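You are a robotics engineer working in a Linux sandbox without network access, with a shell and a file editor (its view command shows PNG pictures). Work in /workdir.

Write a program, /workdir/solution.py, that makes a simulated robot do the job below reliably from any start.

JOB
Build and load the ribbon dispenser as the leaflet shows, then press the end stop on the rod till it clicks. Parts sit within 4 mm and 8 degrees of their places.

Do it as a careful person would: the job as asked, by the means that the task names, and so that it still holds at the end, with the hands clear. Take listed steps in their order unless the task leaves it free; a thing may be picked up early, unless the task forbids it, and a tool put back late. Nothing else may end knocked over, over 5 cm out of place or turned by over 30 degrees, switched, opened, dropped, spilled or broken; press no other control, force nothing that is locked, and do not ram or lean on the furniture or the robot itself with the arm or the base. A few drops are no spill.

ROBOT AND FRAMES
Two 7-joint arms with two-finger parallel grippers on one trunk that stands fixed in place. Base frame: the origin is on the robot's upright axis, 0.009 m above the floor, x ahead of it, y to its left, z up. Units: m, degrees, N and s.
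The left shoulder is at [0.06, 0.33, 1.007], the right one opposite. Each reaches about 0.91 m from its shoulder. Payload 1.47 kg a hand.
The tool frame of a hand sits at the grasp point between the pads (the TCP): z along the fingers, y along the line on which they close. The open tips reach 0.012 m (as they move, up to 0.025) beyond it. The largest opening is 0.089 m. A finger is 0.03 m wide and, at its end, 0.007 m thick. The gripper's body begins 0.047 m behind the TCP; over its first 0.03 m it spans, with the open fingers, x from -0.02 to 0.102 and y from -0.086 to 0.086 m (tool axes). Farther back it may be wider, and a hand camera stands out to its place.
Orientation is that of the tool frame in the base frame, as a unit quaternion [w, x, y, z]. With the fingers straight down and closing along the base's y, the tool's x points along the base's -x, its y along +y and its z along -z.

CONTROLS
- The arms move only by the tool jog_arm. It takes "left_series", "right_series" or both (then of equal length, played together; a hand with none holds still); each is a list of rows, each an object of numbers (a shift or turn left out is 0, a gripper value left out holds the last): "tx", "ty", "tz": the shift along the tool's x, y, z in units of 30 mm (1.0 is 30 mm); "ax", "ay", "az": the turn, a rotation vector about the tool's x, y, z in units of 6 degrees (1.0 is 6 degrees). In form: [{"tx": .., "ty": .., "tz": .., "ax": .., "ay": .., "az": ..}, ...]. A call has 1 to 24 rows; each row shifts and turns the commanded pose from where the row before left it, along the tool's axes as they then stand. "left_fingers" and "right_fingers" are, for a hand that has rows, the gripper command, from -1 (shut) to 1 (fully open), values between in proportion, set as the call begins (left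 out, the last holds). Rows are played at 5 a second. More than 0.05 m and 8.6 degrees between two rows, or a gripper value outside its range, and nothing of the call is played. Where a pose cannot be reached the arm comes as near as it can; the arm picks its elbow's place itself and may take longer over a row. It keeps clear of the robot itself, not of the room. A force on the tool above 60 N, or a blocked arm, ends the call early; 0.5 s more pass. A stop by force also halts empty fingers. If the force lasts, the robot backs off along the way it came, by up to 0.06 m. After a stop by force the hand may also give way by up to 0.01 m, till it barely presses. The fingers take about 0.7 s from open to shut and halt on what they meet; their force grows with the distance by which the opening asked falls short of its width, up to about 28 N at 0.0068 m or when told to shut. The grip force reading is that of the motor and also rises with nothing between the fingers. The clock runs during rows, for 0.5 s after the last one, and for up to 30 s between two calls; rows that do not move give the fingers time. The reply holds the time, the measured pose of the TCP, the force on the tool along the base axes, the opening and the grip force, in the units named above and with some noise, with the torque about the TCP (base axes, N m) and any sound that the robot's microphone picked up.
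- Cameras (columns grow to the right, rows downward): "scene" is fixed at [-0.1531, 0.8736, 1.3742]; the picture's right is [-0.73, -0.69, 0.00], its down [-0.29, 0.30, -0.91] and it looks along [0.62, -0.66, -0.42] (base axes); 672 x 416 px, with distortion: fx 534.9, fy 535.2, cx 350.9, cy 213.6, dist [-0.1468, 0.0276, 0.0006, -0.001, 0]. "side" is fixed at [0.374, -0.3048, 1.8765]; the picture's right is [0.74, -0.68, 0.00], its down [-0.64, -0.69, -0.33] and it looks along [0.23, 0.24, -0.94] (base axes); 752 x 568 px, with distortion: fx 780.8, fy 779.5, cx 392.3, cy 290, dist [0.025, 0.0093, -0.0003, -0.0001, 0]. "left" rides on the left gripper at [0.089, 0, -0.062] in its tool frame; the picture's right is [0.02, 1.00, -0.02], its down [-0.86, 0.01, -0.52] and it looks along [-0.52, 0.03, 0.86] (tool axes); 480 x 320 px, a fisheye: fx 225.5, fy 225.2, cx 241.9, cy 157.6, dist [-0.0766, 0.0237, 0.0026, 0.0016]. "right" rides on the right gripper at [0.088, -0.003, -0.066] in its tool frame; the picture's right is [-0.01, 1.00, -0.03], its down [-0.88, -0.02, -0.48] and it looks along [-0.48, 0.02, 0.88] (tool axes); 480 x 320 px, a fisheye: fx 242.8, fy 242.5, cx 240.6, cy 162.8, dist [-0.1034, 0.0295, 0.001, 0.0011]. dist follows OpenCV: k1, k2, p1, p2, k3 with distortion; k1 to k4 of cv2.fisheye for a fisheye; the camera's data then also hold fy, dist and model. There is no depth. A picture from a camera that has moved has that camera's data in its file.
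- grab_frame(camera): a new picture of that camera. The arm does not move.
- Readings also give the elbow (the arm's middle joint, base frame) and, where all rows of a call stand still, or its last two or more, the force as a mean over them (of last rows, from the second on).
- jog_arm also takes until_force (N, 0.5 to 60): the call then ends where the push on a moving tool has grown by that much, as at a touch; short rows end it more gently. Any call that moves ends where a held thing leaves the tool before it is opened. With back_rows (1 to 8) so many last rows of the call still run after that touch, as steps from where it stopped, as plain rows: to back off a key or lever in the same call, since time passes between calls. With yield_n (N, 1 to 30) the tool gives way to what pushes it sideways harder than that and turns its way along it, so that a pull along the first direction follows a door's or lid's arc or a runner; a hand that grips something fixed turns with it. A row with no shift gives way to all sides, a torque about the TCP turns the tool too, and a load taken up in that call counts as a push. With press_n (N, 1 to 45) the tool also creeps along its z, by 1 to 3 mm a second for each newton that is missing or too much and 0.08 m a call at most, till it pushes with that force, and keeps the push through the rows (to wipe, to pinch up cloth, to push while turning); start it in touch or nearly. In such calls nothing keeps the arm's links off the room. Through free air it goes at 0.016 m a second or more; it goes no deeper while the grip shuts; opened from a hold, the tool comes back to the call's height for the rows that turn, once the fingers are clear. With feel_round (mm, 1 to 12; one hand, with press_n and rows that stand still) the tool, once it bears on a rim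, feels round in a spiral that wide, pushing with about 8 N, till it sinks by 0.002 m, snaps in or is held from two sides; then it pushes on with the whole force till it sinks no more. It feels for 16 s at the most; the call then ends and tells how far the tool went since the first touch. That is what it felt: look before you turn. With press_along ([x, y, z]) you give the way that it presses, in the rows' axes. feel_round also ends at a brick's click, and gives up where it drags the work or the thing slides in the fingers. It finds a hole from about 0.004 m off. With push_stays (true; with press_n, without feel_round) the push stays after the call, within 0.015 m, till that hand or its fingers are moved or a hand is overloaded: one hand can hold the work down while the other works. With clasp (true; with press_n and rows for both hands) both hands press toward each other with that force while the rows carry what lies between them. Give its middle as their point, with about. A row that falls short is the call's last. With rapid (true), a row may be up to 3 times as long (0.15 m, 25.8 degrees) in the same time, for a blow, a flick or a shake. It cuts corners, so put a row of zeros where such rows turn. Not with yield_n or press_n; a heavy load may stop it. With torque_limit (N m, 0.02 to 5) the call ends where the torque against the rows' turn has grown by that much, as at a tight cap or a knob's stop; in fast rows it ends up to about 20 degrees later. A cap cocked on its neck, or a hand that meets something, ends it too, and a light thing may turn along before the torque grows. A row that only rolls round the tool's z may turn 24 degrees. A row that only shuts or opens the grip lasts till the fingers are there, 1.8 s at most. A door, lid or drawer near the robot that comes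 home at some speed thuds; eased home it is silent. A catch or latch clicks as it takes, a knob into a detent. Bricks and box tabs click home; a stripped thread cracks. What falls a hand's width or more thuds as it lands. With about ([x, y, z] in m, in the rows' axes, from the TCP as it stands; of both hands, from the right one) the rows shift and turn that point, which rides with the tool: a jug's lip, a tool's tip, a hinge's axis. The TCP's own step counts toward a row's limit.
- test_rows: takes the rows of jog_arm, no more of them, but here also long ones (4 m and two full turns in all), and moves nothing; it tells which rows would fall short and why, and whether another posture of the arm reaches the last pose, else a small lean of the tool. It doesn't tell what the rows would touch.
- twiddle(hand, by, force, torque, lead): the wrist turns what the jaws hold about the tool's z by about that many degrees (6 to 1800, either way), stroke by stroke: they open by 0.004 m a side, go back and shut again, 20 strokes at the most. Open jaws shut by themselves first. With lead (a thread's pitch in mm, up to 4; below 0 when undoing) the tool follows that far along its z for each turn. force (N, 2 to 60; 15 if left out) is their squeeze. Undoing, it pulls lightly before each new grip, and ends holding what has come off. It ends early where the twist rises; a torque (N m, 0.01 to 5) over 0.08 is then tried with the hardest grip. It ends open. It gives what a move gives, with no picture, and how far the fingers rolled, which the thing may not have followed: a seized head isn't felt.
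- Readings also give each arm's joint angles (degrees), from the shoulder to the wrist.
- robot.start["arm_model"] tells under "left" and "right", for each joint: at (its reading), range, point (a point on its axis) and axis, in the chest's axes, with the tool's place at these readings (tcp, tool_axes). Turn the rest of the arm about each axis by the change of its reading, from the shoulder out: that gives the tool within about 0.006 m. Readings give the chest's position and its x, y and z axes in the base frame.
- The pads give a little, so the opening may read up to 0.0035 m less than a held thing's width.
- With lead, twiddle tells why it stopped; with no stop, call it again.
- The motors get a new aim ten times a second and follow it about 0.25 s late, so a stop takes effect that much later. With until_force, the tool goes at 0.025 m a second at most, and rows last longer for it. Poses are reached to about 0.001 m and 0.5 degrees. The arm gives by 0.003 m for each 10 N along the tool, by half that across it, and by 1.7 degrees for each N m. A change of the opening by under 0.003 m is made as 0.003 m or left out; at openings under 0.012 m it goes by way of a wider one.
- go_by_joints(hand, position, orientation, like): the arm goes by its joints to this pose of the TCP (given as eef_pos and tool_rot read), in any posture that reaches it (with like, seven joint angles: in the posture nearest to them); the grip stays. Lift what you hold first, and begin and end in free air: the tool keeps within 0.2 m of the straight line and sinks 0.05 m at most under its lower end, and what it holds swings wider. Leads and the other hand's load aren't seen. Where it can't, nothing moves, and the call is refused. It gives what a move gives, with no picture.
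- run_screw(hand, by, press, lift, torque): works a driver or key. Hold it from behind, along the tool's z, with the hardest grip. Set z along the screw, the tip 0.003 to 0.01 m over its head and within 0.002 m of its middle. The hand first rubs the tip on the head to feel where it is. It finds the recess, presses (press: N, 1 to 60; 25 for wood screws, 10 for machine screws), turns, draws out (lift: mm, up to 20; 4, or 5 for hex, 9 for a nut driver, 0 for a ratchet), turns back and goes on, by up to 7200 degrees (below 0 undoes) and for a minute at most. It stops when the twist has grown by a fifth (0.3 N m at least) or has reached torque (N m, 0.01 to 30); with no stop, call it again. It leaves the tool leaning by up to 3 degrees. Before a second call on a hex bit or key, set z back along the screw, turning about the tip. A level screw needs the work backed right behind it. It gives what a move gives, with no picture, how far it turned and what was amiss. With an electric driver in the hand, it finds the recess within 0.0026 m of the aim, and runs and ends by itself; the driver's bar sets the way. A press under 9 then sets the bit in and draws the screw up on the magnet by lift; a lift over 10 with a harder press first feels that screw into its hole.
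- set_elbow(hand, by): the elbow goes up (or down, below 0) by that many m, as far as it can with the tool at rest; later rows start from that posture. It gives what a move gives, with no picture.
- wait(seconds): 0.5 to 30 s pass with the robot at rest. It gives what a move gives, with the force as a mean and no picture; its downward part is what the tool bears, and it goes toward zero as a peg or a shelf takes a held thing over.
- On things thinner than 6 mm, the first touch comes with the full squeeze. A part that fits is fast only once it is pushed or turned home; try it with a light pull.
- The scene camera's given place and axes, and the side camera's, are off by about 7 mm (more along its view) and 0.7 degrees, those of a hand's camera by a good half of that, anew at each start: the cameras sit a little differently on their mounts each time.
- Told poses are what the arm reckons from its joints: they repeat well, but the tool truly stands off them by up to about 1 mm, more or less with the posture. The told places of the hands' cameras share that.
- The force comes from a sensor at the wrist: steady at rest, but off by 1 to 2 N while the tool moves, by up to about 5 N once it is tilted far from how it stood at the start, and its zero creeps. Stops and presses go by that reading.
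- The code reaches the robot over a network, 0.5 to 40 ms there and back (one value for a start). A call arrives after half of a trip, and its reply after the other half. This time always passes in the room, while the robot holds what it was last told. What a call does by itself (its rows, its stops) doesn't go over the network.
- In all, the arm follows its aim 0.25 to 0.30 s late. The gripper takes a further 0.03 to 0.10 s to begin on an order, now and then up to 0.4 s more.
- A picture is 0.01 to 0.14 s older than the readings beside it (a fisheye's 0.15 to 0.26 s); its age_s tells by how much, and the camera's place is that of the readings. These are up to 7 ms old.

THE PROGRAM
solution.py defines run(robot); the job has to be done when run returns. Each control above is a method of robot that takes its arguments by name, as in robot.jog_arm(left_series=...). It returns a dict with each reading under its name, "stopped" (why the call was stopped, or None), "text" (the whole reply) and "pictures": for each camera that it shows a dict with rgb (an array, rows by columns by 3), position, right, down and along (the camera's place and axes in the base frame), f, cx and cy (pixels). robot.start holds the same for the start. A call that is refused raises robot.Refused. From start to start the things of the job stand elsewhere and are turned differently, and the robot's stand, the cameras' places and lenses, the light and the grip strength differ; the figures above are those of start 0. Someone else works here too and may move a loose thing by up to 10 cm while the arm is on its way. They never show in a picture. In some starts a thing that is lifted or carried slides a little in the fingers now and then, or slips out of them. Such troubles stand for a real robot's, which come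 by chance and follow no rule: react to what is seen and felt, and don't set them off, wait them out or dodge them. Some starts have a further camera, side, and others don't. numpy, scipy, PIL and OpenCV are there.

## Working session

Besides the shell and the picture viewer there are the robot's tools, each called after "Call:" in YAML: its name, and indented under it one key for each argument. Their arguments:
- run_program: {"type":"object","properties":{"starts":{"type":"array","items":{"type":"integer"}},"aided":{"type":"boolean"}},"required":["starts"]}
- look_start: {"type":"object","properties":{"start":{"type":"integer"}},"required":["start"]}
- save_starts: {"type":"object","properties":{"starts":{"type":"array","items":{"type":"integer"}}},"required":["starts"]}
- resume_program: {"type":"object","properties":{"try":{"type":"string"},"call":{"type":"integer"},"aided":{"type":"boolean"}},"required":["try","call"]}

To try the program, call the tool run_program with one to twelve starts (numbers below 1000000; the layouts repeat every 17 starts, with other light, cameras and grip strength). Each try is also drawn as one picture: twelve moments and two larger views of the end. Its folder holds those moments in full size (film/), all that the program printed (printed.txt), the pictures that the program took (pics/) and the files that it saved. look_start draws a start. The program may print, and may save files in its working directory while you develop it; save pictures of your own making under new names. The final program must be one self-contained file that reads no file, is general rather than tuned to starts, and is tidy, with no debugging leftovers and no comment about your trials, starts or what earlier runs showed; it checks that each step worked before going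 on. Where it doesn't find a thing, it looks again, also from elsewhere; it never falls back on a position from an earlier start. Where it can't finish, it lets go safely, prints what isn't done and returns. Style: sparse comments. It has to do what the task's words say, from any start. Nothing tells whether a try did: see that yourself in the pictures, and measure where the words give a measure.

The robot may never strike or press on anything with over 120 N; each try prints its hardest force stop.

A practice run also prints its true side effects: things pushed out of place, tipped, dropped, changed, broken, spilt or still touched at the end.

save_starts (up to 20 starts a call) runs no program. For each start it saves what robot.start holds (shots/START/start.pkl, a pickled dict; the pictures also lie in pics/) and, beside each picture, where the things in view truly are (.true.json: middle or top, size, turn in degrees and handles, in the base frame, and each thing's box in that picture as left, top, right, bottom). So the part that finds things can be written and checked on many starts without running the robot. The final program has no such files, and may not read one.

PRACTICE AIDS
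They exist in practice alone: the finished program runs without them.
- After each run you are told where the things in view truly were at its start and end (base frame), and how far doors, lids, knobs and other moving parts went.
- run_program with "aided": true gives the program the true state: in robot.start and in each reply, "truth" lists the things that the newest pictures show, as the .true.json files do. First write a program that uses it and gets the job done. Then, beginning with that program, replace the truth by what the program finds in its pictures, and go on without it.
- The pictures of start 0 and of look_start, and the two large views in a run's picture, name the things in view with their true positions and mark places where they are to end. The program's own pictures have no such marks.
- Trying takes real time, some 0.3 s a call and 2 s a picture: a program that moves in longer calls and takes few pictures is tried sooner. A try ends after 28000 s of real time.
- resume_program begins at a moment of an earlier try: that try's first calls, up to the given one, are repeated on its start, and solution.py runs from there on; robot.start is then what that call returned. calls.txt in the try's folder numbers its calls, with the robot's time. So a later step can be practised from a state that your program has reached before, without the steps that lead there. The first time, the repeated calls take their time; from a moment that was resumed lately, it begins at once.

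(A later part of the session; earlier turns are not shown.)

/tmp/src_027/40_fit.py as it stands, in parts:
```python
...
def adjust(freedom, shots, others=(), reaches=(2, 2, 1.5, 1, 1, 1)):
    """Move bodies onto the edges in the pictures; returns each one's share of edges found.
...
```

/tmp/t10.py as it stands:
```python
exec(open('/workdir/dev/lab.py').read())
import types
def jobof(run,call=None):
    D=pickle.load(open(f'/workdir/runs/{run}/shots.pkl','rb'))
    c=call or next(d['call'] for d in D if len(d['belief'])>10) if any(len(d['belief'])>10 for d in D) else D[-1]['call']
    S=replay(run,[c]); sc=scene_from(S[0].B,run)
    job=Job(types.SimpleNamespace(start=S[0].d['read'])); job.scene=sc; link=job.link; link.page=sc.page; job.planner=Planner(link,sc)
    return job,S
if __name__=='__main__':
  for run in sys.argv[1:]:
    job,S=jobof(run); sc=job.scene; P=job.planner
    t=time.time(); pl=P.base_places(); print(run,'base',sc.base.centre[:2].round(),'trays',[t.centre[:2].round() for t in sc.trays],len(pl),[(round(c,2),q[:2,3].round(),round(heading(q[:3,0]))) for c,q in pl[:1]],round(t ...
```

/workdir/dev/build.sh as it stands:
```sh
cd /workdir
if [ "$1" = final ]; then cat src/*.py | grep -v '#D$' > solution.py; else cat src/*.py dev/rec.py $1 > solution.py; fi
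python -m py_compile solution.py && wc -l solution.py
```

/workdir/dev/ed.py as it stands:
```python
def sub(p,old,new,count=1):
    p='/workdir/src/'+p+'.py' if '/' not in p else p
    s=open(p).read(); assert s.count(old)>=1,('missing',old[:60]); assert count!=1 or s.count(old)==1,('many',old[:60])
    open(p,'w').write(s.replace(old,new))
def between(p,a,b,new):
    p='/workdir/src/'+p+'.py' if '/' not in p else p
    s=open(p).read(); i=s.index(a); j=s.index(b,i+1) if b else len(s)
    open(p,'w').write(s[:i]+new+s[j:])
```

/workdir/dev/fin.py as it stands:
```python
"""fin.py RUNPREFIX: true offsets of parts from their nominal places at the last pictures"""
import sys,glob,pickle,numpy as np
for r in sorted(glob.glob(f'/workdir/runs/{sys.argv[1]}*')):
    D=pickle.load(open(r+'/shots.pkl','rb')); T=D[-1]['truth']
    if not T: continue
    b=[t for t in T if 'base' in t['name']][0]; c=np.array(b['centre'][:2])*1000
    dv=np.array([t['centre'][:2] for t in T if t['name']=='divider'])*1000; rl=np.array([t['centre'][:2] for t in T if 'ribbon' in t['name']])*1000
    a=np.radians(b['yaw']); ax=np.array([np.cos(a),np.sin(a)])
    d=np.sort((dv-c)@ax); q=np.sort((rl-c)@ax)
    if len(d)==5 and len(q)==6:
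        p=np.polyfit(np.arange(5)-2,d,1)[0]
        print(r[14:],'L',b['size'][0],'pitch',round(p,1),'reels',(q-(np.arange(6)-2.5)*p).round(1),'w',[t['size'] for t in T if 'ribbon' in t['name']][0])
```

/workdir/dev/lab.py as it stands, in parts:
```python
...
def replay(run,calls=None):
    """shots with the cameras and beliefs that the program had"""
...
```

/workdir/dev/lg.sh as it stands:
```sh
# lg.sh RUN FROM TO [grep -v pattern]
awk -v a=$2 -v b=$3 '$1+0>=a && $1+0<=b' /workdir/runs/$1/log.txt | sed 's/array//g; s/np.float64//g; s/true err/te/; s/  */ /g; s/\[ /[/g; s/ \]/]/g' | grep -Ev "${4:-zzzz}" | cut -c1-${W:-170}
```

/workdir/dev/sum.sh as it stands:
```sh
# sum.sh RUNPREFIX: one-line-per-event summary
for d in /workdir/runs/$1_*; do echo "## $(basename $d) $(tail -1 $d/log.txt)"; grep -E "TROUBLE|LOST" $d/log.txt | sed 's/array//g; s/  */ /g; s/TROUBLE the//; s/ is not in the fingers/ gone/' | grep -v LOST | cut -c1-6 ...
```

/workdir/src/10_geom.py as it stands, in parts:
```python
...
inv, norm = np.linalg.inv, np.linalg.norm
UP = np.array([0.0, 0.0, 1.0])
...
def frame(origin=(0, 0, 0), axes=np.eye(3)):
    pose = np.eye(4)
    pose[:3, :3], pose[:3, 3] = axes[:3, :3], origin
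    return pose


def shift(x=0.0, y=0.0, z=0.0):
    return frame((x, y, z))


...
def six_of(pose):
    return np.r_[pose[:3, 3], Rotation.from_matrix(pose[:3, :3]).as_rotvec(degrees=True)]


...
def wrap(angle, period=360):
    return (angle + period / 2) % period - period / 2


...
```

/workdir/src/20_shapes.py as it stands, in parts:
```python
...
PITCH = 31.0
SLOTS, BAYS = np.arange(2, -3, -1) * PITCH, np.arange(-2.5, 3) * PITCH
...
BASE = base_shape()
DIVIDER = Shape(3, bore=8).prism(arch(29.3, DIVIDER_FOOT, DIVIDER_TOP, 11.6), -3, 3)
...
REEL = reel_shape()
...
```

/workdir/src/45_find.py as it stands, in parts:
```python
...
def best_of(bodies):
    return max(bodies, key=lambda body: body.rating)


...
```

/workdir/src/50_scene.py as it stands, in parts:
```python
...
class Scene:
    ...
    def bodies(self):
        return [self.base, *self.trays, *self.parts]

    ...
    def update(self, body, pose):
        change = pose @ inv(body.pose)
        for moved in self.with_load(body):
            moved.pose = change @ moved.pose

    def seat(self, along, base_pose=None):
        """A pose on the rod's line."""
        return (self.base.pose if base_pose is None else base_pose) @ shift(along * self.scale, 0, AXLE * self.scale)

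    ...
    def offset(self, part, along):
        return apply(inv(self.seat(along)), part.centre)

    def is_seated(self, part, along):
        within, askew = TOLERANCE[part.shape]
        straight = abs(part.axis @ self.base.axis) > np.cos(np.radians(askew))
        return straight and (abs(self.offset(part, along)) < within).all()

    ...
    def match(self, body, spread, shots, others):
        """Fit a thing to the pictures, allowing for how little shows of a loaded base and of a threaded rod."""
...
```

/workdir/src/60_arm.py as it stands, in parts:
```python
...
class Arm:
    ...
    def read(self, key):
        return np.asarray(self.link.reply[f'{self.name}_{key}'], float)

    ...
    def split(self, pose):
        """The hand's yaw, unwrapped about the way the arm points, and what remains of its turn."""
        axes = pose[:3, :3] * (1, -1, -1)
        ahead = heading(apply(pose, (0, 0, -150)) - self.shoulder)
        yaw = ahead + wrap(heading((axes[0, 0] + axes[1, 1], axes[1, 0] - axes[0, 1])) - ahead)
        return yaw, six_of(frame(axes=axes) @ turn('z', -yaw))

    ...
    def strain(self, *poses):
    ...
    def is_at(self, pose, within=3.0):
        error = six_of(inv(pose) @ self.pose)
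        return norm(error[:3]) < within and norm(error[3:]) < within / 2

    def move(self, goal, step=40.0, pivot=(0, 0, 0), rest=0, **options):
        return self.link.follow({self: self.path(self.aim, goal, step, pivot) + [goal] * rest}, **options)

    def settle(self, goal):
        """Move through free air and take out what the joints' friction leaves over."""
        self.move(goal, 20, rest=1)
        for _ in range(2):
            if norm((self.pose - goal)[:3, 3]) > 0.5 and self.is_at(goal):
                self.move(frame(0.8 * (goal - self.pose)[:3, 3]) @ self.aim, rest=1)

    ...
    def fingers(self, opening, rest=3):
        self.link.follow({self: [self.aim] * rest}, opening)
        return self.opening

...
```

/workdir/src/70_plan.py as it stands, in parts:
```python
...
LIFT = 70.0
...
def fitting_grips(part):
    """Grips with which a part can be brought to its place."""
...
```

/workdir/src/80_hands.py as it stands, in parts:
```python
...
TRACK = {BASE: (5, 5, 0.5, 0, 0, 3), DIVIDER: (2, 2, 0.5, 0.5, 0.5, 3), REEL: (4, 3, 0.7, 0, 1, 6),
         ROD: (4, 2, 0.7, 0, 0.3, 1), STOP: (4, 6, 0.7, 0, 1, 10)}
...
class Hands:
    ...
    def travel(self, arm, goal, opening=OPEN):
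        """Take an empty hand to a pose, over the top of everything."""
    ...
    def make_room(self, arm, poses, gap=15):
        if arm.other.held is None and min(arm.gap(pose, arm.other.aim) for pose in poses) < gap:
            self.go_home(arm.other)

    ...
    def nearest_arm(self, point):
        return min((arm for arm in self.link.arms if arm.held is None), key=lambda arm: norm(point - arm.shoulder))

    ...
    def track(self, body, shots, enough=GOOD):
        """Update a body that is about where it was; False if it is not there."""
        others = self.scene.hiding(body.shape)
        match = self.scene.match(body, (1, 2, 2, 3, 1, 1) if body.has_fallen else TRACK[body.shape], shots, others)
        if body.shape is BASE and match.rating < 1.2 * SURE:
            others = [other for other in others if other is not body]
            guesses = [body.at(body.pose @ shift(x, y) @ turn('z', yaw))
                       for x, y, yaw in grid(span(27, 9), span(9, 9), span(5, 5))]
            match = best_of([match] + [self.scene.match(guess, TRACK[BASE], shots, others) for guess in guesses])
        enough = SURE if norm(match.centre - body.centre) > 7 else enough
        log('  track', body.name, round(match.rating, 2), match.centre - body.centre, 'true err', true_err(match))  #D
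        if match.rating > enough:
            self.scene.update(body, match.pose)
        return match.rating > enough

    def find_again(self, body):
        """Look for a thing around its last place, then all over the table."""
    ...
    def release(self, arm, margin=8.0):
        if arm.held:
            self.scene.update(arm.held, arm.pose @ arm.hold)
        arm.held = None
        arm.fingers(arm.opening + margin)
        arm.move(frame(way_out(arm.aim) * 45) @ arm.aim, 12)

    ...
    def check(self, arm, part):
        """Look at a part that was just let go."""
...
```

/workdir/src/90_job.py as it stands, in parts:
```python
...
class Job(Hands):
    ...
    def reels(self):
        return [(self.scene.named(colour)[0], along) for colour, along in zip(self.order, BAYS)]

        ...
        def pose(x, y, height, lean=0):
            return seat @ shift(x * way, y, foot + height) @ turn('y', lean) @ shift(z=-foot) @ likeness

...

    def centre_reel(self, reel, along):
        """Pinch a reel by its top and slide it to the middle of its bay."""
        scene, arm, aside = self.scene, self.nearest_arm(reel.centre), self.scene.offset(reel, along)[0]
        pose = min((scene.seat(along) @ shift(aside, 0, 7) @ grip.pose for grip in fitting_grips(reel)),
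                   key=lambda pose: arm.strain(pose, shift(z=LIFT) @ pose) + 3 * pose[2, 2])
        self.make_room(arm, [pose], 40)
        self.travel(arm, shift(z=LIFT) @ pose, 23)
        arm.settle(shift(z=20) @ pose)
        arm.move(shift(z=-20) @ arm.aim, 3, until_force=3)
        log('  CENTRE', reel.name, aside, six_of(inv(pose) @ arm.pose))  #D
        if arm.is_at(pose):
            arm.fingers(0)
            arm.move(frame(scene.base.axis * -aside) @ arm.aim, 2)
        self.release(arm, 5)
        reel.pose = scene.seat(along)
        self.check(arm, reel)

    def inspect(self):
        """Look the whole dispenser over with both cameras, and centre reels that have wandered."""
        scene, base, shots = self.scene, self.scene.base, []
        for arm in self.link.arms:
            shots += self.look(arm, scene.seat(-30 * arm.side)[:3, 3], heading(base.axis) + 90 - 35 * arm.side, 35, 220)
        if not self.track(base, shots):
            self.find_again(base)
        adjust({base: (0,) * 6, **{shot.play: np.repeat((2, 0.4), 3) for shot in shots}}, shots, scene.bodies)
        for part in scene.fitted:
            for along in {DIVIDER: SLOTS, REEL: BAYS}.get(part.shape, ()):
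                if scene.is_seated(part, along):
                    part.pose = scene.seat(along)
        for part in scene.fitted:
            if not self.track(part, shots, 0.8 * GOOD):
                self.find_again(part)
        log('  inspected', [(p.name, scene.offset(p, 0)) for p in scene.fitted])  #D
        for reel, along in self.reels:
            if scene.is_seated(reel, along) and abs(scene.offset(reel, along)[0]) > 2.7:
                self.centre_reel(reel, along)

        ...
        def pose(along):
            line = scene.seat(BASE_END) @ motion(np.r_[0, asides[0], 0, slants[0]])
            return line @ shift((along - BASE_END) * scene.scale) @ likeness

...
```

```bash
cd /workdir && cat > /tmp/t14.py <<'EOF'
exec(open('/tmp/t10.py').read().split("if __name__")[0])
import re
for run in sys.argv[1:]:
    L=open(f'runs/{run}/log.txt').read().splitlines()
    idx=[i for i,l in enumerate(L) if '== checking' in l]
    for i in idx[-2:]:
        a,b=int(L[i].split()[0]),int(L[i+1].split()[0])
        for mode in 'old','A':
            S=replay(run,[(a+1,b)]); job,_=jobof(run,S[0].i); sc=job.scene; base=sc.base
            log=lambda *a:None
            if mode=='old':
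                job.track(base,S); r=''
            else:
                others=sc.bodies[1:]
                ms=[sc.match(base,TRACK[BASE],[s],others) for s in S]
                r=[(round(m.rating,2),six_of(inv(base.pose)@m.pose)[[0,1,2,5]].round(1).tolist()) for m in ms]
                sc.update(base,best_of(ms).pose)
                for s,m in zip(S,ms): s.play.pose=inv(s.pose)@base.pose@inv(m.pose)@s.pose
            q=adjust({base:(0,)*6,**{s.play:np.repeat((2,.4),3) for s in S}},S,sc.bodies)
            for part in sc.fitted:
                for along in {DIVIDER: SLOTS, REEL: BAYS}.get(part.shape, ()):
                    if sc.is_seated(part, along): part.pose = sc.seat(along)
            F=sc.fitted
            for part in F: job.track(part,S,.36)
            O=np.array([sc.offset(p,0) for p in F])
            print(run,b,mode,round(q[0],2),'y',np.round([O[:,1].min(),O[:,1].max()],1),'z',O[:,2].mean().round(1),'div',np.round([wrap(o[0],PITCH*sc.scale) for o,p in zip(O,F) if p.shape is DIVIDER],1),str(r).replace('np.float64',''))
EOF
python /tmp/t14.py 028_start60 027_start55 028_start85 028_start57 027_start68
```

```text
028_start60 678 old 0.52 y [-0.7  0.4] z -0.7 div [-0.1 -0.4 -0.5 -0.3 -0.1] 
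028_start60 678 A 0.53 y [-0.5  0.7] z -0.7 div [-0.1 -0.4 -0.6 -0.3 -0.1] [((0.7), [-1.6, 1.9, -0.6, 0.4]), ((0.64), [0.9, 0.2, 0.6, 0.3])]
028_start60 737 old 0.48 y [-5.7 -0. ] z -0.9 div [-0.1 -0.1 -0.3 -0.1  1.7] 
028_start60 737 A 0.52 y [-0.4  0.5] z -0.8 div [-0.1 -0.2 -0.5 -0.1  2. ] [((0.65), [-1.9, 2.1, -1.4, -0.1]), ((0.64), [0.6, 0.5, -0.0, -0.5])]
027_start55 747 old 0.52 y [-0.4  1.2] z -1.1 div [-0.1  0.1 -0.   0.1 -0.2] 
027_start55 747 A 0.54 y [-0.3  1.1] z -1.0 div [-0.2  0.1 -0.  -0.1 -0.2] [((0.68), [0.0, -0.4, -0.2, -0.1]), ((0.68), [2.8, -0.0, 1.4, 0.2])]
027_start55 786 old 0.53 y [-1.1  0.6] z -0.9 div [-0.2 -0.  -0.1 -0.1 -0.3] 
027_start55 786 A 0.53 y [-1.   0.7] z -0.9 div [-0.3 -0.  -0.1 -0.2 -0.4] [((0.68), [-0.2, 0.7, 0.0, 0.4]), ((0.65), [2.6, 1.0, 1.2, 0.4])]
028_start85 652 old 0.55 y [-0.4  1.1] z -0.8 div [ 0.2 -0.6 -0.3 -0.   0.1] 
028_start85 652 A 0.55 y [-0.4  1.1] z -0.8 div [ 0.2 -0.6 -0.3 -0.   0.2] [((0.65), [-0.4, -0.5, -0.7, -0.1]), ((0.71), [0.5, -0.6, -0.4, 0.1])]
028_start85 682 old 0.55 y [-0.8  1.3] z -0.8 div [ 0.4 -0.6 -0.3  0.1  0.2] 
028_start85 682 A 0.54 y [-0.8  1.3] z -0.8 div [ 0.4 -0.6 -0.2  0.1  0.3] [((0.68), [-0.3, 0.2, -0.0, 0.2]), ((0.68), [0.2, -0.1, 0.4, 0.3])]
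028_start57 668 old 0.58 y [-0.4  1. ] z -0.6 div [-0.   0.1  2.  -0.  -0.3] 
028_start57 668 A 0.58 y [-0.4  1. ] z -0.6 div [-0.   0.1  2.2  0.  -0.2] [((0.69), [0.2, -0.0, -0.6, 0.1]), ((0.75), [1.7, 0.7, -0.2, 0.1])]
028_start57 706 old 0.56 y [-0.8  1.1] z -0.7 div [-0.   0.1  0.8 -0.1 -0.3] 
028_start57 706 A 0.56 y [-0.7  1.2] z -0.6 div [-0.   0.1  0.5  0.  -0.2] [((0.66), [-0.6, 0.4, -0.0, 0.0]), ((0.74), [0.8, 0.9, 0.6, 0.3])]
027_start68 621 old 0.55 y [-0.2  1.4] z -0.7 div [-0.3  0.  -0.6 -0.5 -0.6] 
027_start68 621 A 0.56 y [-0.5  1.4] z -0.7 div [-0.2  0.  -0.6 -0.4 -0.5] [((0.69), [1.0, -0.7, -0.7, 0.3]), ((0.66), [1.9, -1.9, -0.7, 0.2])]
027_start68 661 old 0.55 y [-1.4  1.2] z -0.8 div [-0.2  0.  -0.5 -0.4 -0.5] 
027_start68 661 A 0.55 y [-0.8  1.2] z -0.8 div [-0.1  0.  -0.5 -0.3 -0.5] [((0.67), [-0.3, 2.9, 0.1, 0.1]), ((0.69), [0.6, 1.8, 0.2, 0.3])]
```

```bash
cd /workdir && cat /tmp/x1.py && cat > /tmp/e15.py <<'EOF'
exec(open('/workdir/dev/ed.py').read())
between('90_job',"    def centre_reel(","    def inspect(",'''    def centre_reel(self, reel, along):
        """Pinch a reel by its top, each finger midway to the next reel, and slide it to the middle of its bay."""
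        scene, arm, seat = self.scene, self.nearest_arm(reel.centre), self.scene.seat(along)
        pose = min((seat @ shift(z=7) @ grip.pose for grip in fitting_grips(reel)),
                   key=lambda pose: arm.strain(pose, shift(z=LIFT) @ pose) + 3 * pose[2, 2])
        self.make_room(arm, [pose], 40)
        self.travel(arm, shift(z=LIFT) @ pose)
        self.check(arm, reel)
        if not scene.is_seated(reel, along):
            return
        pose, aside = scene.seat(along) @ inv(seat) @ pose, scene.offset(reel, along)[0] * scene.base.axis
        self.travel(arm, shift(z=LIFT) @ pose, PITCH * scene.scale - 7)
        for share in (0.5, 0.15, 0.85):
            arm.settle(frame(aside * share + UP * 20) @ pose)
            arm.move(shift(z=-20) @ arm.aim, 3, until_force=3)
            log('  CENTRE', reel.name, aside, share, six_of(inv(frame(aside * share) @ pose) @ arm.pose), arm.opening)  #D
            if arm.is_at(frame(aside * share) @ pose):
                arm.fingers(0)
                arm.move(frame(-aside * share) @ arm.aim, 2)
                break
        self.release(arm, 5)
        reel.pose = scene.seat(along)
        self.check(arm, reel)

''')
sub('90_job',"""        if not self.track(base, shots):
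            self.find_again(base)
        adjust({base: (0,) * 6""","""        if not any(self.track(base, [shot]) for shot in shots):
            self.find_again(base)
        for shot in shots:
            seen = scene.match(base, TRACK[BASE], [shot], scene.bodies)
            shot.play.pose = inv(shot.pose) @ base.pose @ inv(seen.pose) @ shot.pose
        adjust({base: (0,) * 6""")
sub('90_job',"""        for reel, along in self.reels:
            if scene.is_seated(reel, along) and abs(""","""        for reel, along in self.reels[::-1]:
            if scene.is_seated(reel, along) and abs(""")
EOF
python /tmp/e15.py && bash dev/build.sh /tmp/x1.py
```

```text
_fs = Job.fit_stop
def _fit_stop(self, stop):
    if not hasattr(self, 'messed'):
        self.messed = True
        for k, (reel, along) in enumerate(self.reels):
            self.centre_reel(reel, along + (-4 if k < 3 else 4))
    _fs(self, stop)
Job.fit_stop = _fit_stop
2240 solution.py
```

```bash
cd /workdir && sed -i 's/            self.centre_reel(reel, along + /            if k not in (1, 4): self.centre_reel(reel, along + /' /tmp/x1.py && bash dev/build.sh /tmp/x1.py
```

```text
2240 solution.py
```

Call:
run_program:
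  starts: [60,55,85,87]
  aided: true

```text
start 60: the program ran to its end; ended at 1269 s after 838 calls; force stops 0; side effects: none; picture: runs/029_start60/film.png
truly, at the start (base frame, m): dispenser base middle [0.72, -0.142, 0.752], turned 143.0 degrees; red ribbon reel middle [0.768, 0.133, 0.756], turned 156.0 degrees; orange ribbon reel middle [0.791, 0.032, 0.755], turned -144.0 degrees; yellow ribbon reel middle [0.664, 0.122, 0.755], turned -40.0 degrees; green ribbon reel middle [0.69, 0.009, 0.756], turned 12.0 degrees; purple ribbon reel middle [0.679, 0.06, 0.756], turned 12.0 degrees; blue ribbon reel middle [0.78, 0.083, 0.756], turned 13.0 degrees; divider middle [0.695, -0.453, 0.75], turned 56.0 degrees; divider middle [0.674, -0.513, 0.75], turned 56.0 degrees; divider middle [0.65, -0.549, 0.75], turned 56.0 degrees; divider middle [0.63, -0.573, 0.75], turned 55.0 degrees; divider middle [0.606, -0.599, 0.75], turned 61.0 degrees; dispenser rod middle [0.587, -0.508, 0.745], turned 162.0 degrees; end stop middle [0.58, -0.425, 0.742], turned 148.0 degrees; note card middle [0.592, 0.752, 0.765], turned -9.0 degrees; divider tray middle [0.599, -0.515, 0.735], turned -124.0 degrees
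truly, at the end (base frame, m): dispenser base middle [0.622, -0.173, 0.752], turned -90.0 degrees; red ribbon reel middle [0.622, -0.1, 0.762], turned 180.0 degrees; orange ribbon reel middle [0.622, -0.127, 0.762], turned 0.0 degrees; yellow ribbon reel middle [0.622, -0.16, 0.762], turned 0.0 degrees; green ribbon reel middle [0.622, -0.191, 0.762], turned 0.0 degrees; purple ribbon reel middle [0.622, -0.218, 0.763], turned 180.0 degrees; blue ribbon reel middle [0.621, -0.25, 0.762], turned 180.0 degrees; divider middle [0.622, -0.234, 0.757], turned 90.0 degrees; divider middle [0.622, -0.203, 0.757], turned 90.0 degrees; divider middle [0.622, -0.173, 0.757], turned 90.0 degrees; divider middle [0.622, -0.143, 0.757], turned 90.0 degrees; divider middle [0.623, -0.113, 0.757], turned 90.0 degrees; dispenser rod middle [0.622, -0.179, 0.763], turned 0.0 degrees; end stop middle [0.622, -0.063, 0.763], turned 0.0 degrees; divider tray middle [0.599, -0.515, 0.735], turned -124.0 degrees

start 55: the program ran to its end; ended at 1118 s after 780 calls; force stops 0; side effects: none; picture: runs/029_start55/film.png
truly, at the start (base frame, m): dispenser base middle [0.724, -0.052, 0.738], turned 57.0 degrees; blue ribbon reel middle [0.763, 0.134, 0.742], turned -10.0 degrees; orange ribbon reel middle [0.658, 0.142, 0.741], turned 41.0 degrees; purple ribbon reel middle [0.771, 0.239, 0.742], turned 46.0 degrees; yellow ribbon reel middle [0.666, 0.247, 0.742], turned 52.0 degrees; red ribbon reel middle [0.767, 0.187, 0.741], turned 51.0 degrees; green ribbon reel middle [0.662, 0.195, 0.742], turned -8.0 degrees; divider middle [0.698, -0.297, 0.736], turned 89.0 degrees; divider middle [0.675, -0.372, 0.736], turned 97.0 degrees; divider middle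 [0.696, -0.399, 0.736], turned 88.0 degrees; divider middle [0.698, -0.427, 0.736], turned 73.0 degrees; divider middle [0.697, -0.505, 0.736], turned 101.0 degrees; dispenser rod middle [0.619, -0.396, 0.73], turned 16.0 degrees; end stop middle [0.569, -0.326, 0.727], turned 178.0 degrees; divider tray middle [0.634, -0.396, 0.72], turned -92.0 degrees; note card middle [0.492, 0.861, 0.75], turned -3.0 degrees
truly, at the end (base frame, m): dispenser base middle [0.62, -0.068, 0.738], turned -89.0 degrees; blue ribbon reel middle [0.619, 0.012, 0.748], turned -179.0 degrees; orange ribbon reel middle [0.619, -0.021, 0.748], turned 1.0 degrees; purple ribbon reel middle [0.62, -0.05, 0.748], turned -179.0 degrees; yellow ribbon reel middle [0.621, -0.085, 0.748], turned 1.0 degrees; red ribbon reel middle [0.621, -0.115, 0.748], turned 1.0 degrees; green ribbon reel middle [0.622, -0.146, 0.748], turned 1.0 degrees; divider middle [0.622, -0.13, 0.742], turned 91.0 degrees; divider middle [0.622, -0.098, 0.742], turned 91.0 degrees; divider middle [0.621, -0.068, 0.742], turned 91.0 degrees; divider middle [0.62, -0.037, 0.742], turned 91.0 degrees; divider middle [0.619, -0.006, 0.742], turned 91.0 degrees; dispenser rod middle [0.62, -0.074, 0.748], turned -179.0 degrees; end stop middle [0.617, 0.045, 0.748], turned -179.0 degrees; divider tray middle [0.633, -0.396, 0.72], turned -92.0 degrees; reel tray middle [0.715, 0.191, 0.721], turned -94.0 degrees

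start 85: the program ran to its end; ended at 1138 s after 806 calls; force stops 0; side effects: none; picture: runs/029_start85/film.png
truly, at the start (base frame, m): dispenser base middle [0.705, 0.038, 0.738], turned -153.0 degrees; green ribbon reel middle [0.593, 0.262, 0.741], turned 32.0 degrees; orange ribbon reel middle [0.652, 0.359, 0.741], turned 26.0 degrees; purple ribbon reel middle [0.565, 0.305, 0.74], turned -72.0 degrees; red ribbon reel middle [0.679, 0.316, 0.742], turned 83.0 degrees; blue ribbon reel middle [0.706, 0.273, 0.742], turned 88.0 degrees; yellow ribbon reel middle [0.62, 0.218, 0.74], turned -41.0 degrees; divider middle [0.771, -0.167, 0.735], turned 80.0 degrees; divider middle [0.758, -0.224, 0.735], turned 87.0 degrees; divider middle [0.761, -0.268, 0.735], turned 95.0 degrees; divider middle [0.748, -0.293, 0.735], turned 80.0 degrees; divider middle [0.731, -0.352, 0.735], turned 79.0 degrees; dispenser rod middle [0.682, -0.238, 0.73], turned -56.0 degrees; end stop middle [0.644, -0.166, 0.727], turned -10.0 degrees; reel tray middle [0.636, 0.289, 0.721], turned -58.0 degrees
truly, at the end (base frame, m): dispenser base middle [0.63, 0.023, 0.738], turned -86.0 degrees; green ribbon reel middle [0.625, 0.099, 0.748], turned 4.0 degrees; orange ribbon reel middle [0.627, 0.066, 0.748], turned 4.0 degrees; purple ribbon reel middle [0.629, 0.037, 0.747], turned 4.0 degrees; red ribbon reel middle [0.631, 0.007, 0.747], turned -176.0 degrees; blue ribbon reel middle [0.633, -0.022, 0.747], turned 4.0 degrees; yellow ribbon reel middle [0.635, -0.052, 0.748], turned 4.0 degrees; divider middle [0.634, -0.036, 0.742], turned 94.0 degrees; divider middle [0.633, -0.006, 0.742], turned 94.0 degrees; divider middle [0.63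, 0.023, 0.742], turned 94.0 degrees; divider middle [0.628, 0.053, 0.742], turned 94.0 degrees; divider middle [0.627, 0.082, 0.742], turned 94.0 degrees; dispenser rod middle [0.63, 0.017, 0.748], turned -176.0 degrees; end stop middle [0.623, 0.131, 0.748], turned -176.0 degrees; reel tray middle [0.636, 0.289, 0.721], turned -58.0 degrees; divider tray middle [0.697, -0.241, 0.72], turned -100.0 degrees

start 87: the program ran to its end; ended at 1133 s after 762 calls; force stops 0; side effects: none; picture: runs/029_start87/film.png
truly, at the start (base frame, m): dispenser base middle [0.744, 0.057, 0.744], turned -142.0 degrees; blue ribbon reel middle [0.741, 0.387, 0.748], turned -175.0 degrees; orange ribbon reel middle [0.632, 0.377, 0.748], turned -175.0 degrees; green ribbon reel middle [0.642, 0.268, 0.748], turned -170.0 degrees; yellow ribbon reel middle [0.746, 0.333, 0.747], turned -71.0 degrees; red ribbon reel middle [0.637, 0.323, 0.747], turned -77.0 degrees; purple ribbon reel middle [0.751, 0.278, 0.748], turned -175.0 degrees; divider middle [0.749, -0.077, 0.742], turned 88.0 degrees; divider middle [0.762, -0.164, 0.742], turned 89.0 degrees; divider middle [0.764, -0.191, 0.742], turned 91.0 degrees; divider middle [0.76, -0.214, 0.742], turned 96.0 degrees; divider middle [0.751, -0.267, 0.742], turned 91.0 degrees; dispenser rod middle [0.684, -0.192, 0.736], turned -163.0 degrees; end stop middle [0.628, -0.123, 0.733], turned -180.0 degrees; divider tray middle [0.699, -0.192, 0.725], turned -89.0 degrees; note card middle [0.336, 0.947, 0.755], turned 5.0 degrees
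truly, at the end (base frame, m): dispenser base middle [0.621, 0.063, 0.744], turned -90.0 degrees; blue ribbon reel middle [0.621, 0.142, 0.754], turned 180.0 degrees; orange ribbon reel middle [0.621, 0.112, 0.754], turned 0.0 degrees; green ribbon reel middle [0.621, 0.081, 0.754], turned 0.0 degrees; yellow ribbon reel middle [0.621, 0.045, 0.754], turned 180.0 degrees; red ribbon reel middle [0.621, 0.014, 0.754], turned 0.0 degrees; purple ribbon reel middle [0.621, -0.018, 0.754], turned 180.0 degrees; divider middle [0.622, -0.001, 0.749], turned 90.0 degrees; divider middle [0.622, 0.031, 0.749], turned 90.0 degrees; divider middle [0.622, 0.127, 0.749], turned 90.0 degrees; divider middle [0.622, 0.095, 0.749], turned 90.0 degrees; divider middle [0.622, 0.063, 0.749], turned 90.0 degrees; dispenser rod middle [0.62, 0.057, 0.755], turned 180.0 degrees; end stop middle [0.621, 0.18, 0.755], turned 180.0 degrees; reel tray middle [0.692, 0.328, 0.726], turned -85.0 degrees; divider tray middle [0.699, -0.192, 0.725], turned -89.0 degrees
```

```bash
cd /workdir && bash dev/sum.sh 029 2>&1 | grep -v '^$' | cut -c1-300; python dev/fin.py 029 | cut -c1-72; for s in 60 55 85 87; do echo $s; grep -h "CENTRE" runs/029_start$s/log.txt | sed 's/  */ /g' | cut -c1-90; done
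```

```text
## 029_start55 778 END True robot 1118 real 1165 cpu 132
369  purple gone ;
## 029_start60 836 END True robot 1269 real 1302 cpu 180
353  orange gone ;452  green gone ;
## 029_start85 804 END True robot 1138 real 1144 cpu 103
## 029_start87 760 END True robot 1133 real 1220 cpu 163
029_start55 L 0.198 pitch 30.9 reels [-2.7 -0.6 -2.5  1.6  0.6  0.7] w [
029_start60 L 0.194 pitch 30.2 reels [ 2.5 -0.7  2.1  2.9 -0.3  1.5] w [
029_start85 L 0.191 pitch 29.6 reels [-2.3  1.2  0.7  1.3  0.8  1.3] w [
029_start87 L 0.205 pitch 32.0 reels [ 1. -1. -2.  2.  1.  1.] w [0.054,
60
693 CENTRE green [-0. 6. -0.] 0.5 [ 0.3 -0.1 0.4 -0.1 -0.1 -0. ] 22.700000000000003
713 CENTRE blue [-0. 4.5 -0. ] 0.5 [ 0.5 0.3 0.3 -0. 0.1 -0.1] 23.5
55
589 CENTRE blue [ 0. -0.3 -0. ] 0.5 [ 0.1 -0.5 0.1 -0. 0.1 0.1] 23.7
611 CENTRE purple [ 0.1 -3.8 -0. ] 0.5 [0.2 0.3 0.3 0.2 0. 0.3] 23.099999999999998
629 CENTRE yellow [-0.1 4.1 0. ] 0.5 [ 0.3 -0. 0.9 -0.1 -0.1 -0. ] 23.7
649 CENTRE green [-0. 0.9 0. ] 0.5 [ 0.1 -0.2 0.3 -0.1 -0.1 -0.1] 23.7
85
622 CENTRE green [ 0. -0.3 -0. ] 0.5 [-0.3 -0.2 0.4 0.1 0. 0.1] 22.9
648 CENTRE red [-0.3 5.1 0. ] 0.5 [-0.1 0.9 -4.1 0.1 0. 0.1] 23.3
651 CENTRE red [-0.3 5.1 0. ] 0.15 [-0. 0.2 -5.3 0.1 0. 0.1] 23.3
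654 CENTRE red [-0.3 5.1 0. ] 0.85 [ 0.3 -0.7 0.2 0.1 0. 0.1] 23.3
675 CENTRE yellow [-0.3 5.2 0. ] 0.5 [ 0.3 -0.4 1.1 0. -0.2 -0.2] 22.599999999999998
742 CENTRE red [ 0.2 -2.8 -0. ] 0.5 [ 0.3 0.2 0.2 -0.1 -0. -0. ] 22.9
792 CENTRE purple [ 0.2 -2.4 -0. ] 0.5 [-0.1 -0.1 0.3 0. -0.1 -0. ] 22.599999999999998
87
597 CENTRE blue [-0. -1.4 0. ] 0.5 [ 0.1 0. 0.6 0.1 -0. 0.2] 25.6
617 CENTRE green [-0. -5.5 0. ] 0.5 [-0.2 -0.1 0.5 0.1 0.1 0.1] 25.2
637 CENTRE yellow [ 0. 1.5 -0. ] 0.5 [ 0.2 0.3 -3.7 0.1 0.1 0.2] 24.8
641 CENTRE yellow [ 0. 1.5 -0. ] 0.15 [ 0.2 -0.3 0.3 0.1 0.2 0.2] 24.8
664 CENTRE purple [ 0. 1. -0.] 0.5 [-0.7 -0. 0.5 0.1 0.1 -0. ] 24.8
```

```bash
cd /workdir && for s in 55 85 87; do echo $s; grep -h -B2 "CENTRE.* 0.5 \[" runs/029_start$s/log.txt | grep -v '^--' | sed 's/  */ /g; s/true err//' | cut -c1-62 | paste - - - ; grep -h inspected runs/029_start$s/log.txt | sed "s/array(\[ *//g" | python -c "
import sys,re
for l in sys.stdin: print(l.split()[0],re.findall(r\"'(\w+)', (-?[\d.]+)\",l)[:6])"; done
```

```text
55
585 track base 0.86 [-0.3 -0.9 0.5]  [-1.9 -0.5 -0.8]	585 track blue 0.68 [-0.3 2.4 0.7]  [-1.2 1.5 -0.8]	589 CENTRE blue [ 0. -0.3 -0. ] 0.5 [ 0.1 -0.5 0.1 -0. 0.1 0.1
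606 track base 0.79 [ 1. -0.7 -0.9]  [-0.8 -0.9 -1.6]	606 track purple 0.56 [-0.1 0.3 -0.3]  [-0.1 -1.3 -2.4]	611 CENTRE purple [ 0.1 -3.8 -0. ] 0.5 [0.2 0.3 0.3 0.2 0. 0.3
625 track base 0.82 [ 0.1 0.4 -0.1]  [-1. -0.6 -1.9]	625 track yellow 0.64 [-0.1 -0.6 0.1]  [-0.5 -1. -2.6]	629 CENTRE yellow [-0.1 4.1 0. ] 0.5 [ 0.3 -0. 0.9 -0.1 -0.1 -
643 track base 0.77 [ 0.1 0.3 -0.2]  [-0.8 -0.5 -2.1]	643 track green 0.68 [ 1.3 -3.6 0.4]  [ 0.2 -3.9 -1.9]	649 CENTRE green [-0. 0.9 0. ] 0.5 [ 0.1 -0.2 0.3 -0.1 -0.1 -0
525 [('red', '45.6'), ('orange', '-45.6'), ('yellow', '15.2'), ('green', '77.'), ('blue', '-78.7'), ('purple', '-15.5')]
578 [('red', '45.3'), ('orange', '-45.8'), ('yellow', '14.8'), ('green', '76.8'), ('blue', '-78.7'), ('purple', '-15.3')]
735 [('red', '46.8'), ('orange', '-47.1'), ('yellow', '17.4'), ('green', '77.6'), ('blue', '-79.3'), ('purple', '-17.7')]
774 [('red', '46.8'), ('orange', '-47.2'), ('yellow', '17.4'), ('green', '77.1'), ('blue', '-79.3'), ('purple', '-17.9')]
85
618 track base 0.85 [-1.1 -1.6 0.5]  [-0.7 -1.2 0.7]	618 track green 0.7 [-0.1 2.3 0.1]  [-0.5 1.8 0.6]	622 CENTRE green [ 0. -0.3 -0. ] 0.5 [-0.3 -0.2 0.4 0.1 0. 0.1
642 track base 0.89 [-0.1 0.1 -0.2]  [-0.6 -1. 0.3]	642 track red 0.67 [-0. -0.4 -0.2]  [-0.6 -1.6 0.2]	648 CENTRE red [-0.3 5.1 0. ] 0.5 [-0.1 0.9 -4.1 0.1 0. 0.1] 2
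671 track base 0.9 [ 1.1 1.4 -0. ]  [0.4 0.2 0.4]	671 track yellow 0.69 [0.2 0.3 0.3]  [0.5 0.1 0.7]	675 CENTRE yellow [-0.3 5.2 0. ] 0.5 [ 0.3 -0.4 1.1 0. -0.2 -0
738 track base 0.91 [-1. -1.6 -0.1]  [-0.8 -0.7 0.3]	738 track red 0.7 [0.8 0.2 0. ]  [ 0.1 -0.3 0.7]	742 CENTRE red [ 0.2 -2.8 -0. ] 0.5 [ 0.3 0.2 0.2 -0.1 -0. -0.
787 track base 0.9 [-1. -1.8 0.2]  [-0.7 -0.7 0.3]	787 track purple 0.65 [0.3 0.4 0.5]  [ 0.2 -1.2 0.9]	792 CENTRE purple [ 0.2 -2.4 -0. ] 0.5 [-0.1 -0.1 0.3 0. -0.1 
496 [('red', '15.8'), ('orange', '-45.2'), ('yellow', '74.2'), ('green', '-75.2'), ('blue', '45.4'), ('purple', '-14.2')]
575 [('red', '13.3'), ('orange', '-44.7'), ('yellow', '73.7'), ('green', '-76.1'), ('blue', '45.3'), ('purple', '-12.3')]
611 [('red', '13.2'), ('orange', '-42.8'), ('yellow', '73.5'), ('green', '-75.8'), ('blue', '45.1'), ('purple', '-12.4')]
731 [('red', '17.8'), ('orange', '-43.1'), ('yellow', '75.7'), ('green', '-76.8'), ('blue', '45.6'), ('purple', '-12.5')]
780 [('red', '16.6'), ('orange', '-43.'), ('yellow', '75.6'), ('green', '-76.'), ('blue', '45.6'), ('purple', '-12.2')]
87
591 track base 0.79 [-0.3 -0.4 0.8]  [-0.8 1.1 -0.6]	591 track blue 0.51 [0.2 1.1 0.1]  [-0.3 3. -0.7]	597 CENTRE blue [-0. -1.4 0. ] 0.5 [ 0.1 0. 0.6 0.1 -0. 0.2] 2
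611 track base 0.84 [-0. -0.2 -0.2]  [-0.9 1.3 -0.6]	611 track green 0.55 [-0.5 -1.3 0.4]  [-0.6 -0.1 -0.5]	617 CENTRE green [-0. -5.5 0. ] 0.5 [-0.2 -0.1 0.5 0.1 0.1 0.1
631 track base 0.83 [-0.1 0. -0.2]  [-0.9 1.4 -1. ]	631 track yellow 0.63 [ 0.1 -0.9 0.5]  [-0.3 -0.3 -0.6]	637 CENTRE yellow [ 0. 1.5 -0. ] 0.5 [ 0.2 0.3 -3.7 0.1 0.1 0.
658 track base 0.81 [ 0.2 -1.7 0.2]  [-0.6 -0.2 -0.6]	658 track purple 0.64 [ 0.6 -3.8 0.5]  [-0.3 -3.5 0.1]	664 CENTRE purple [ 0. 1. -0.] 0.5 [-0.7 -0. 0.5 0.1 0.1 -0. ]
493 [('red', '48.3'), ('orange', '-49.5'), ('yellow', '17.6'), ('green', '-16.'), ('blue', '-81.5'), ('purple', '79.7')]
584 [('red', '48.2'), ('orange', '-49.6'), ('yellow', '17.8'), ('green', '-16.'), ('blue', '-81.7'), ('purple', '79.5')]
722 [('red', '49.4'), ('orange', '-49.6'), ('yellow', '18.5'), ('green', '-18.5'), ('blue', '-79.4'), ('purple', '81.4')]
756 [('red', '49.5'), ('orange', '-49.5'), ('yellow', '18.3'), ('green', '-18.5'), ('blue', '-79.9'), ('purple', '81.5')]
```

```bash
cd /workdir && cat > /tmp/e16.py <<'EOF'
exec(open('/workdir/dev/ed.py').read())
sub('90_job',"""        self.check(arm, reel)
        if not scene.is_seated(reel, along):
            return
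""","""        self.check(arm, scene.base)
""")
EOF
python /tmp/e16.py && bash dev/build.sh /tmp/x1.py && sed -n '/def centre_reel/,/def stand_by/p' src/90_job.py | grep -v '#D$'
```

```text
2238 solution.py
    def centre_reel(self, reel, along):
        """Pinch a reel by its top, each finger midway to the next reel, and slide it to the middle of its bay."""
        scene, arm, seat = self.scene, self.nearest_arm(reel.centre), self.scene.seat(along)
        pose = min((seat @ shift(z=7) @ grip.pose for grip in fitting_grips(reel)),
                   key=lambda pose: arm.strain(pose, shift(z=LIFT) @ pose) + 3 * pose[2, 2])
        self.make_room(arm, [pose], 40)
        self.travel(arm, shift(z=LIFT) @ pose)
        self.check(arm, scene.base)
        pose, aside = scene.seat(along) @ inv(seat) @ pose, scene.offset(reel, along)[0] * scene.base.axis
        self.travel(arm, shift(z=LIFT) @ pose, PITCH * scene.scale - 7)
        for share in (0.5, 0.15, 0.85):
            arm.settle(frame(aside * share + UP * 20) @ pose)
            arm.move(shift(z=-20) @ arm.aim, 3, until_force=3)
            if arm.is_at(frame(aside * share) @ pose):
                arm.fingers(0)
                arm.move(frame(-aside * share) @ arm.aim, 2)
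                break
        self.release(arm, 5)
        reel.pose = scene.seat(along)
        self.check(arm, reel)

    def inspect(self):
        """Look the whole dispenser over with both cameras, and centre reels that have wandered."""
        scene, base, shots = self.scene, self.scene.base, []
        for arm in self.link.arms:
            shots += self.look(arm, scene.seat(-30 * arm.side)[:3, 3], heading(base.axis) + 90 - 35 * arm.side, 35, 220)
        if not any(self.track(base, [shot]) for shot in shots):
            self.find_again(base)
        for shot in shots:
            seen = scene.match(base, TRACK[BASE], [shot], scene.bodies)
            shot.play.pose = inv(shot.pose) @ base.pose @ inv(seen.pose) @ shot.pose
        adjust({base: (0,) * 6, **{shot.play: np.repeat((2, 0.4), 3) for shot in shots}}, shots, scene.bodies)
        for part in scene.fitted:
            for along in {DIVIDER: SLOTS, REEL: BAYS}.get(part.shape, ()):
                if scene.is_seated(part, along):
                    part.pose = scene.seat(along)
        for part in scene.fitted:
            if not self.track(part, shots, 0.8 * GOOD):
                self.find_again(part)
        for reel, along in self.reels[::-1]:
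            if scene.is_seated(reel, along) and abs(scene.offset(reel, along)[0]) > 2.7:
                self.centre_reel(reel, along)

    def stand_by(self, choices, opening, gap):
```

Call:
run_program:
  starts: [88,89,90,91]
  aided: true

```text
start 88: the program ran to its end; ended at 1072 s after 784 calls; force stops 0; side effects: none; picture: runs/030_start88/film.png
truly, at the start (base frame, m): dispenser base middle [0.661, 0.165, 0.749], turned -27.0 degrees; red ribbon reel middle [0.694, 0.415, 0.752], turned 84.0 degrees; orange ribbon reel middle [0.704, 0.313, 0.753], turned -175.0 degrees; green ribbon reel middle [0.699, 0.364, 0.753], turned 118.0 degrees; purple ribbon reel middle [0.597, 0.353, 0.754], turned -88.0 degrees; blue ribbon reel middle [0.592, 0.404, 0.753], turned -77.0 degrees; yellow ribbon reel middle [0.602, 0.302, 0.753], turned -175.0 degrees; divider middle [0.733, -0.127, 0.747], turned 85.0 degrees; divider middle [0.732, -0.173, 0.747], turned 85.0 degrees; divider middle [0.728, -0.215, 0.747], turned 83.0 degrees; divider middle [0.716, -0.248, 0.747], turned 75.0 degrees; divider middle [0.713, -0.298, 0.747], turned 97.0 degrees; dispenser rod middle [0.658, -0.224, 0.742], turned -16.0 degrees; end stop middle [0.611, -0.156, 0.739], turned 175.0 degrees; reel tray middle [0.648, 0.358, 0.733], turned -84.0 degrees
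truly, at the end (base frame, m): dispenser base middle [0.606, 0.046, 0.749], turned -87.0 degrees; red ribbon reel middle [0.602, 0.121, 0.76], turned -177.0 degrees; orange ribbon reel middle [0.604, 0.092, 0.76], turned 3.0 degrees; green ribbon reel middle [0.605, 0.062, 0.76], turned -177.0 degrees; purple ribbon reel middle [0.607, 0.029, 0.76], turned 3.0 degrees; blue ribbon reel middle [0.608, -0.001, 0.759], turned 3.0 degrees; yellow ribbon reel middle [0.61, -0.03, 0.759], turned 3.0 degrees; divider middle [0.61, -0.014, 0.754], turned 93.0 degrees; divider middle [0.608, 0.016, 0.754], turned 93.0 degrees; divider middle [0.606, 0.046, 0.754], turned 93.0 degrees; divider middle [0.604, 0.076, 0.754], turned 93.0 degrees; divider middle [0.603, 0.106, 0.754], turned 93.0 degrees; dispenser rod middle [0.606, 0.04, 0.76], turned -177.0 degrees; end stop middle [0.6, 0.155, 0.76], turned -177.0 degrees; reel tray middle [0.648, 0.358, 0.733], turned -84.0 degrees; divider tray middle [0.672, -0.225, 0.732], turned -94.0 degrees

start 89: the program ran to its end; ended at 1178 s after 834 calls; force stops 0; side effects: none; picture: runs/030_start89/film.png
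truly, at the start (base frame, m): dispenser base middle [0.724, -0.052, 0.738], turned 57.0 degrees; blue ribbon reel middle [0.763, 0.134, 0.742], turned -10.0 degrees; orange ribbon reel middle [0.658, 0.142, 0.741], turned 41.0 degrees; purple ribbon reel middle [0.771, 0.239, 0.742], turned 46.0 degrees; yellow ribbon reel middle [0.666, 0.247, 0.742], turned 52.0 degrees; red ribbon reel middle [0.767, 0.187, 0.741], turned 51.0 degrees; green ribbon reel middle [0.662, 0.195, 0.742], turned -8.0 degrees; divider middle [0.698, -0.297, 0.736], turned 89.0 degrees; divider middle [0.675, -0.372, 0.736], turned 97.0 degrees; divider middle [0.696, -0.399, 0.736], turned 88.0 degrees; divider middle [0.698, -0.427, 0.736], turned 73.0 degrees; divider middle [0.697, -0.505, 0.736], turned 101.0 degrees; dispenser rod middle [0.619, -0.396, 0.73], turned 16.0 degrees; end stop middle [0.569, -0.326, 0.727], turned 178.0 degrees; note card middle [0.492, 0.861, 0.75], turned -3.0 degrees; powdered card middle [0.605, 0.841, 0.75], turned -12.0 degrees
truly, at the end (base frame, m): dispenser base middle [0.62, -0.066, 0.738], turned -90.0 degrees; blue ribbon reel middle [0.619, 0.013, 0.748], turned -179.0 degrees; orange ribbon reel middle [0.619, -0.017, 0.749], turned 0.0 degrees; purple ribbon reel middle [0.619, -0.048, 0.748], turned -180.0 degrees; yellow ribbon reel middle [0.62, -0.083, 0.749], turned 0.0 degrees; red ribbon reel middle [0.62, -0.111, 0.748], turned 0.0 degrees; green ribbon reel middle [0.62, -0.144, 0.749], turned 0.0 degrees; divider middle [0.62, -0.127, 0.742], turned 90.0 degrees; divider middle [0.62, -0.097, 0.742], turned 90.0 degrees; divider middle [0.62, -0.065, 0.742], turned 90.0 degrees; divider middle [0.62, -0.035, 0.742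], turned 90.0 degrees; divider middle [0.62, -0.004, 0.742], turned 90.0 degrees; dispenser rod middle [0.62, -0.071, 0.748], turned -180.0 degrees; end stop middle [0.619, 0.047, 0.748], turned 0.0 degrees; divider tray middle [0.634, -0.396, 0.72], turned -92.0 degrees; reel tray middle [0.715, 0.191, 0.721], turned -94.0 degrees

start 90: the program ran to its end; ended at 1556 s after 1091 calls; force stops 0; side effects: none; picture: runs/030_start90/film.png
truly, at the start (base frame, m): dispenser base middle [0.683, 0.142, 0.755], turned -16.0 degrees; yellow ribbon reel middle [0.681, 0.347, 0.759], turned -106.0 degrees; orange ribbon reel middle [0.768, 0.266, 0.759], turned -111.0 degrees; green ribbon reel middle [0.783, 0.317, 0.758], turned 56.0 degrees; purple ribbon reel middle [0.666, 0.296, 0.758], turned 72.0 degrees; red ribbon reel middle [0.697, 0.398, 0.759], turned 22.0 degrees; blue ribbon reel middle [0.799, 0.368, 0.759], turned -133.0 degrees; divider middle [0.711, -0.192, 0.753], turned 67.0 degrees; divider middle [0.68, -0.252, 0.753], turned 64.0 degrees; divider middle [0.676, -0.274, 0.753], turned 67.0 degrees; divider middle [0.649, -0.328, 0.753], turned 76.0 degrees; divider middle [0.62, -0.372, 0.753], turned 79.0 degrees; dispenser rod middle [0.605, -0.244, 0.748], turned -82.0 degrees; end stop middle [0.582, -0.161, 0.745], turned 157.0 degrees
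truly, at the end (base frame, m): dispenser base middle [0.62, 0.045, 0.755], turned -90.0 degrees; yellow ribbon reel middle [0.62, 0.125, 0.766], turned 0.0 degrees; orange ribbon reel middle [0.62, 0.092, 0.765], turned 180.0 degrees; green ribbon reel middle [0.62, 0.062, 0.765], turned 180.0 degrees; purple ribbon reel middle [0.62, 0.028, 0.765], turned 0.0 degrees; red ribbon reel middle [0.62, -0.003, 0.765], turned 0.0 degrees; blue ribbon reel middle [0.62, -0.035, 0.765], turned 180.0 degrees; divider middle [0.621, -0.017, 0.76], turned 90.0 degrees; divider middle [0.62, 0.076, 0.76], turned 90.0 degrees; divider middle [0.62, 0.107, 0.76], turned 90.0 degrees; divider middle [0.621, 0.014, 0.76], turned 90.0 degrees; divider middle [0.621, 0.045, 0.76], turned 90.0 degrees; dispenser rod middle [0.62, 0.039, 0.766], turned 180.0 degrees; end stop middle [0.62, 0.158, 0.766], turned 180.0 degrees; divider tray middle [0.622, -0.25, 0.737], turned -112.0 degrees; reel tray middle [0.732, 0.332, 0.738], turned -107.0 degrees

start 91: the program ran to its end; ended at 1099 s after 801 calls; force stops 0; side effects: none; picture: runs/030_start91/film.png
truly, at the start (base frame, m): dispenser base middle [0.729, 0.123, 0.741], turned 110.0 degrees; red ribbon reel middle [0.711, 0.452, 0.745], turned 92.0 degrees; orange ribbon reel middle [0.728, 0.309, 0.744], turned -124.0 degrees; yellow ribbon reel middle [0.759, 0.349, 0.745], turned 141.0 degrees; green ribbon reel middle [0.679, 0.412, 0.745], turned 146.0 degrees; purple ribbon reel middle [0.791, 0.389, 0.744], turned -143.0 degrees; blue ribbon reel middle [0.648, 0.372, 0.745], turned 85.0 degrees; divider middle [0.677, -0.128, 0.739], turned 97.0 degrees; divider middle [0.675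, -0.151, 0.739], turned 89.0 degrees; divider middle [0.689, -0.226, 0.739], turned 93.0 degrees; divider middle [0.691, -0.255, 0.739], turned 97.0 degrees; divider middle [0.695, -0.316, 0.739], turned 84.0 degrees; dispenser rod middle [0.606, -0.225, 0.73], turned 94.0 degrees; end stop middle [0.555, -0.163, 0.731], turned -173.0 degrees; divider tray middle [0.627, -0.22, 0.724], turned -83.0 degrees
truly, at the end (base frame, m): dispenser base middle [0.622, 0.03, 0.741], turned -90.0 degrees; red ribbon reel middle [0.621, 0.106, 0.751], turned -180.0 degrees; orange ribbon reel middle [0.621, 0.075, 0.751], turned 0.0 degrees; yellow ribbon reel middle [0.622, 0.047, 0.751], turned -180.0 degrees; green ribbon reel middle [0.622, 0.014, 0.751], turned 0.0 degrees; purple ribbon reel middle [0.622, -0.016, 0.751], turned -180.0 degrees; blue ribbon reel middle [0.622, -0.047, 0.751], turned 0.0 degrees; divider middle [0.622, 0.059, 0.746], turned 90.0 degrees; divider middle [0.622, 0.089, 0.746], turned 90.0 degrees; divider middle [0.623, -0.03, 0.746], turned 90.0 degrees; divider middle [0.623, 0.0, 0.746], turned 90.0 degrees; divider middle [0.622, 0.03, 0.746], turned 90.0 degrees; dispenser rod middle [0.621, 0.024, 0.752], turned -180.0 degrees; end stop middle [0.62, 0.138, 0.752], turned 0.0 degrees; reel tray middle [0.719, 0.381, 0.725], turned -128.0 degrees; divider tray middle [0.628, -0.219, 0.724], turned -83.0 degrees
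```

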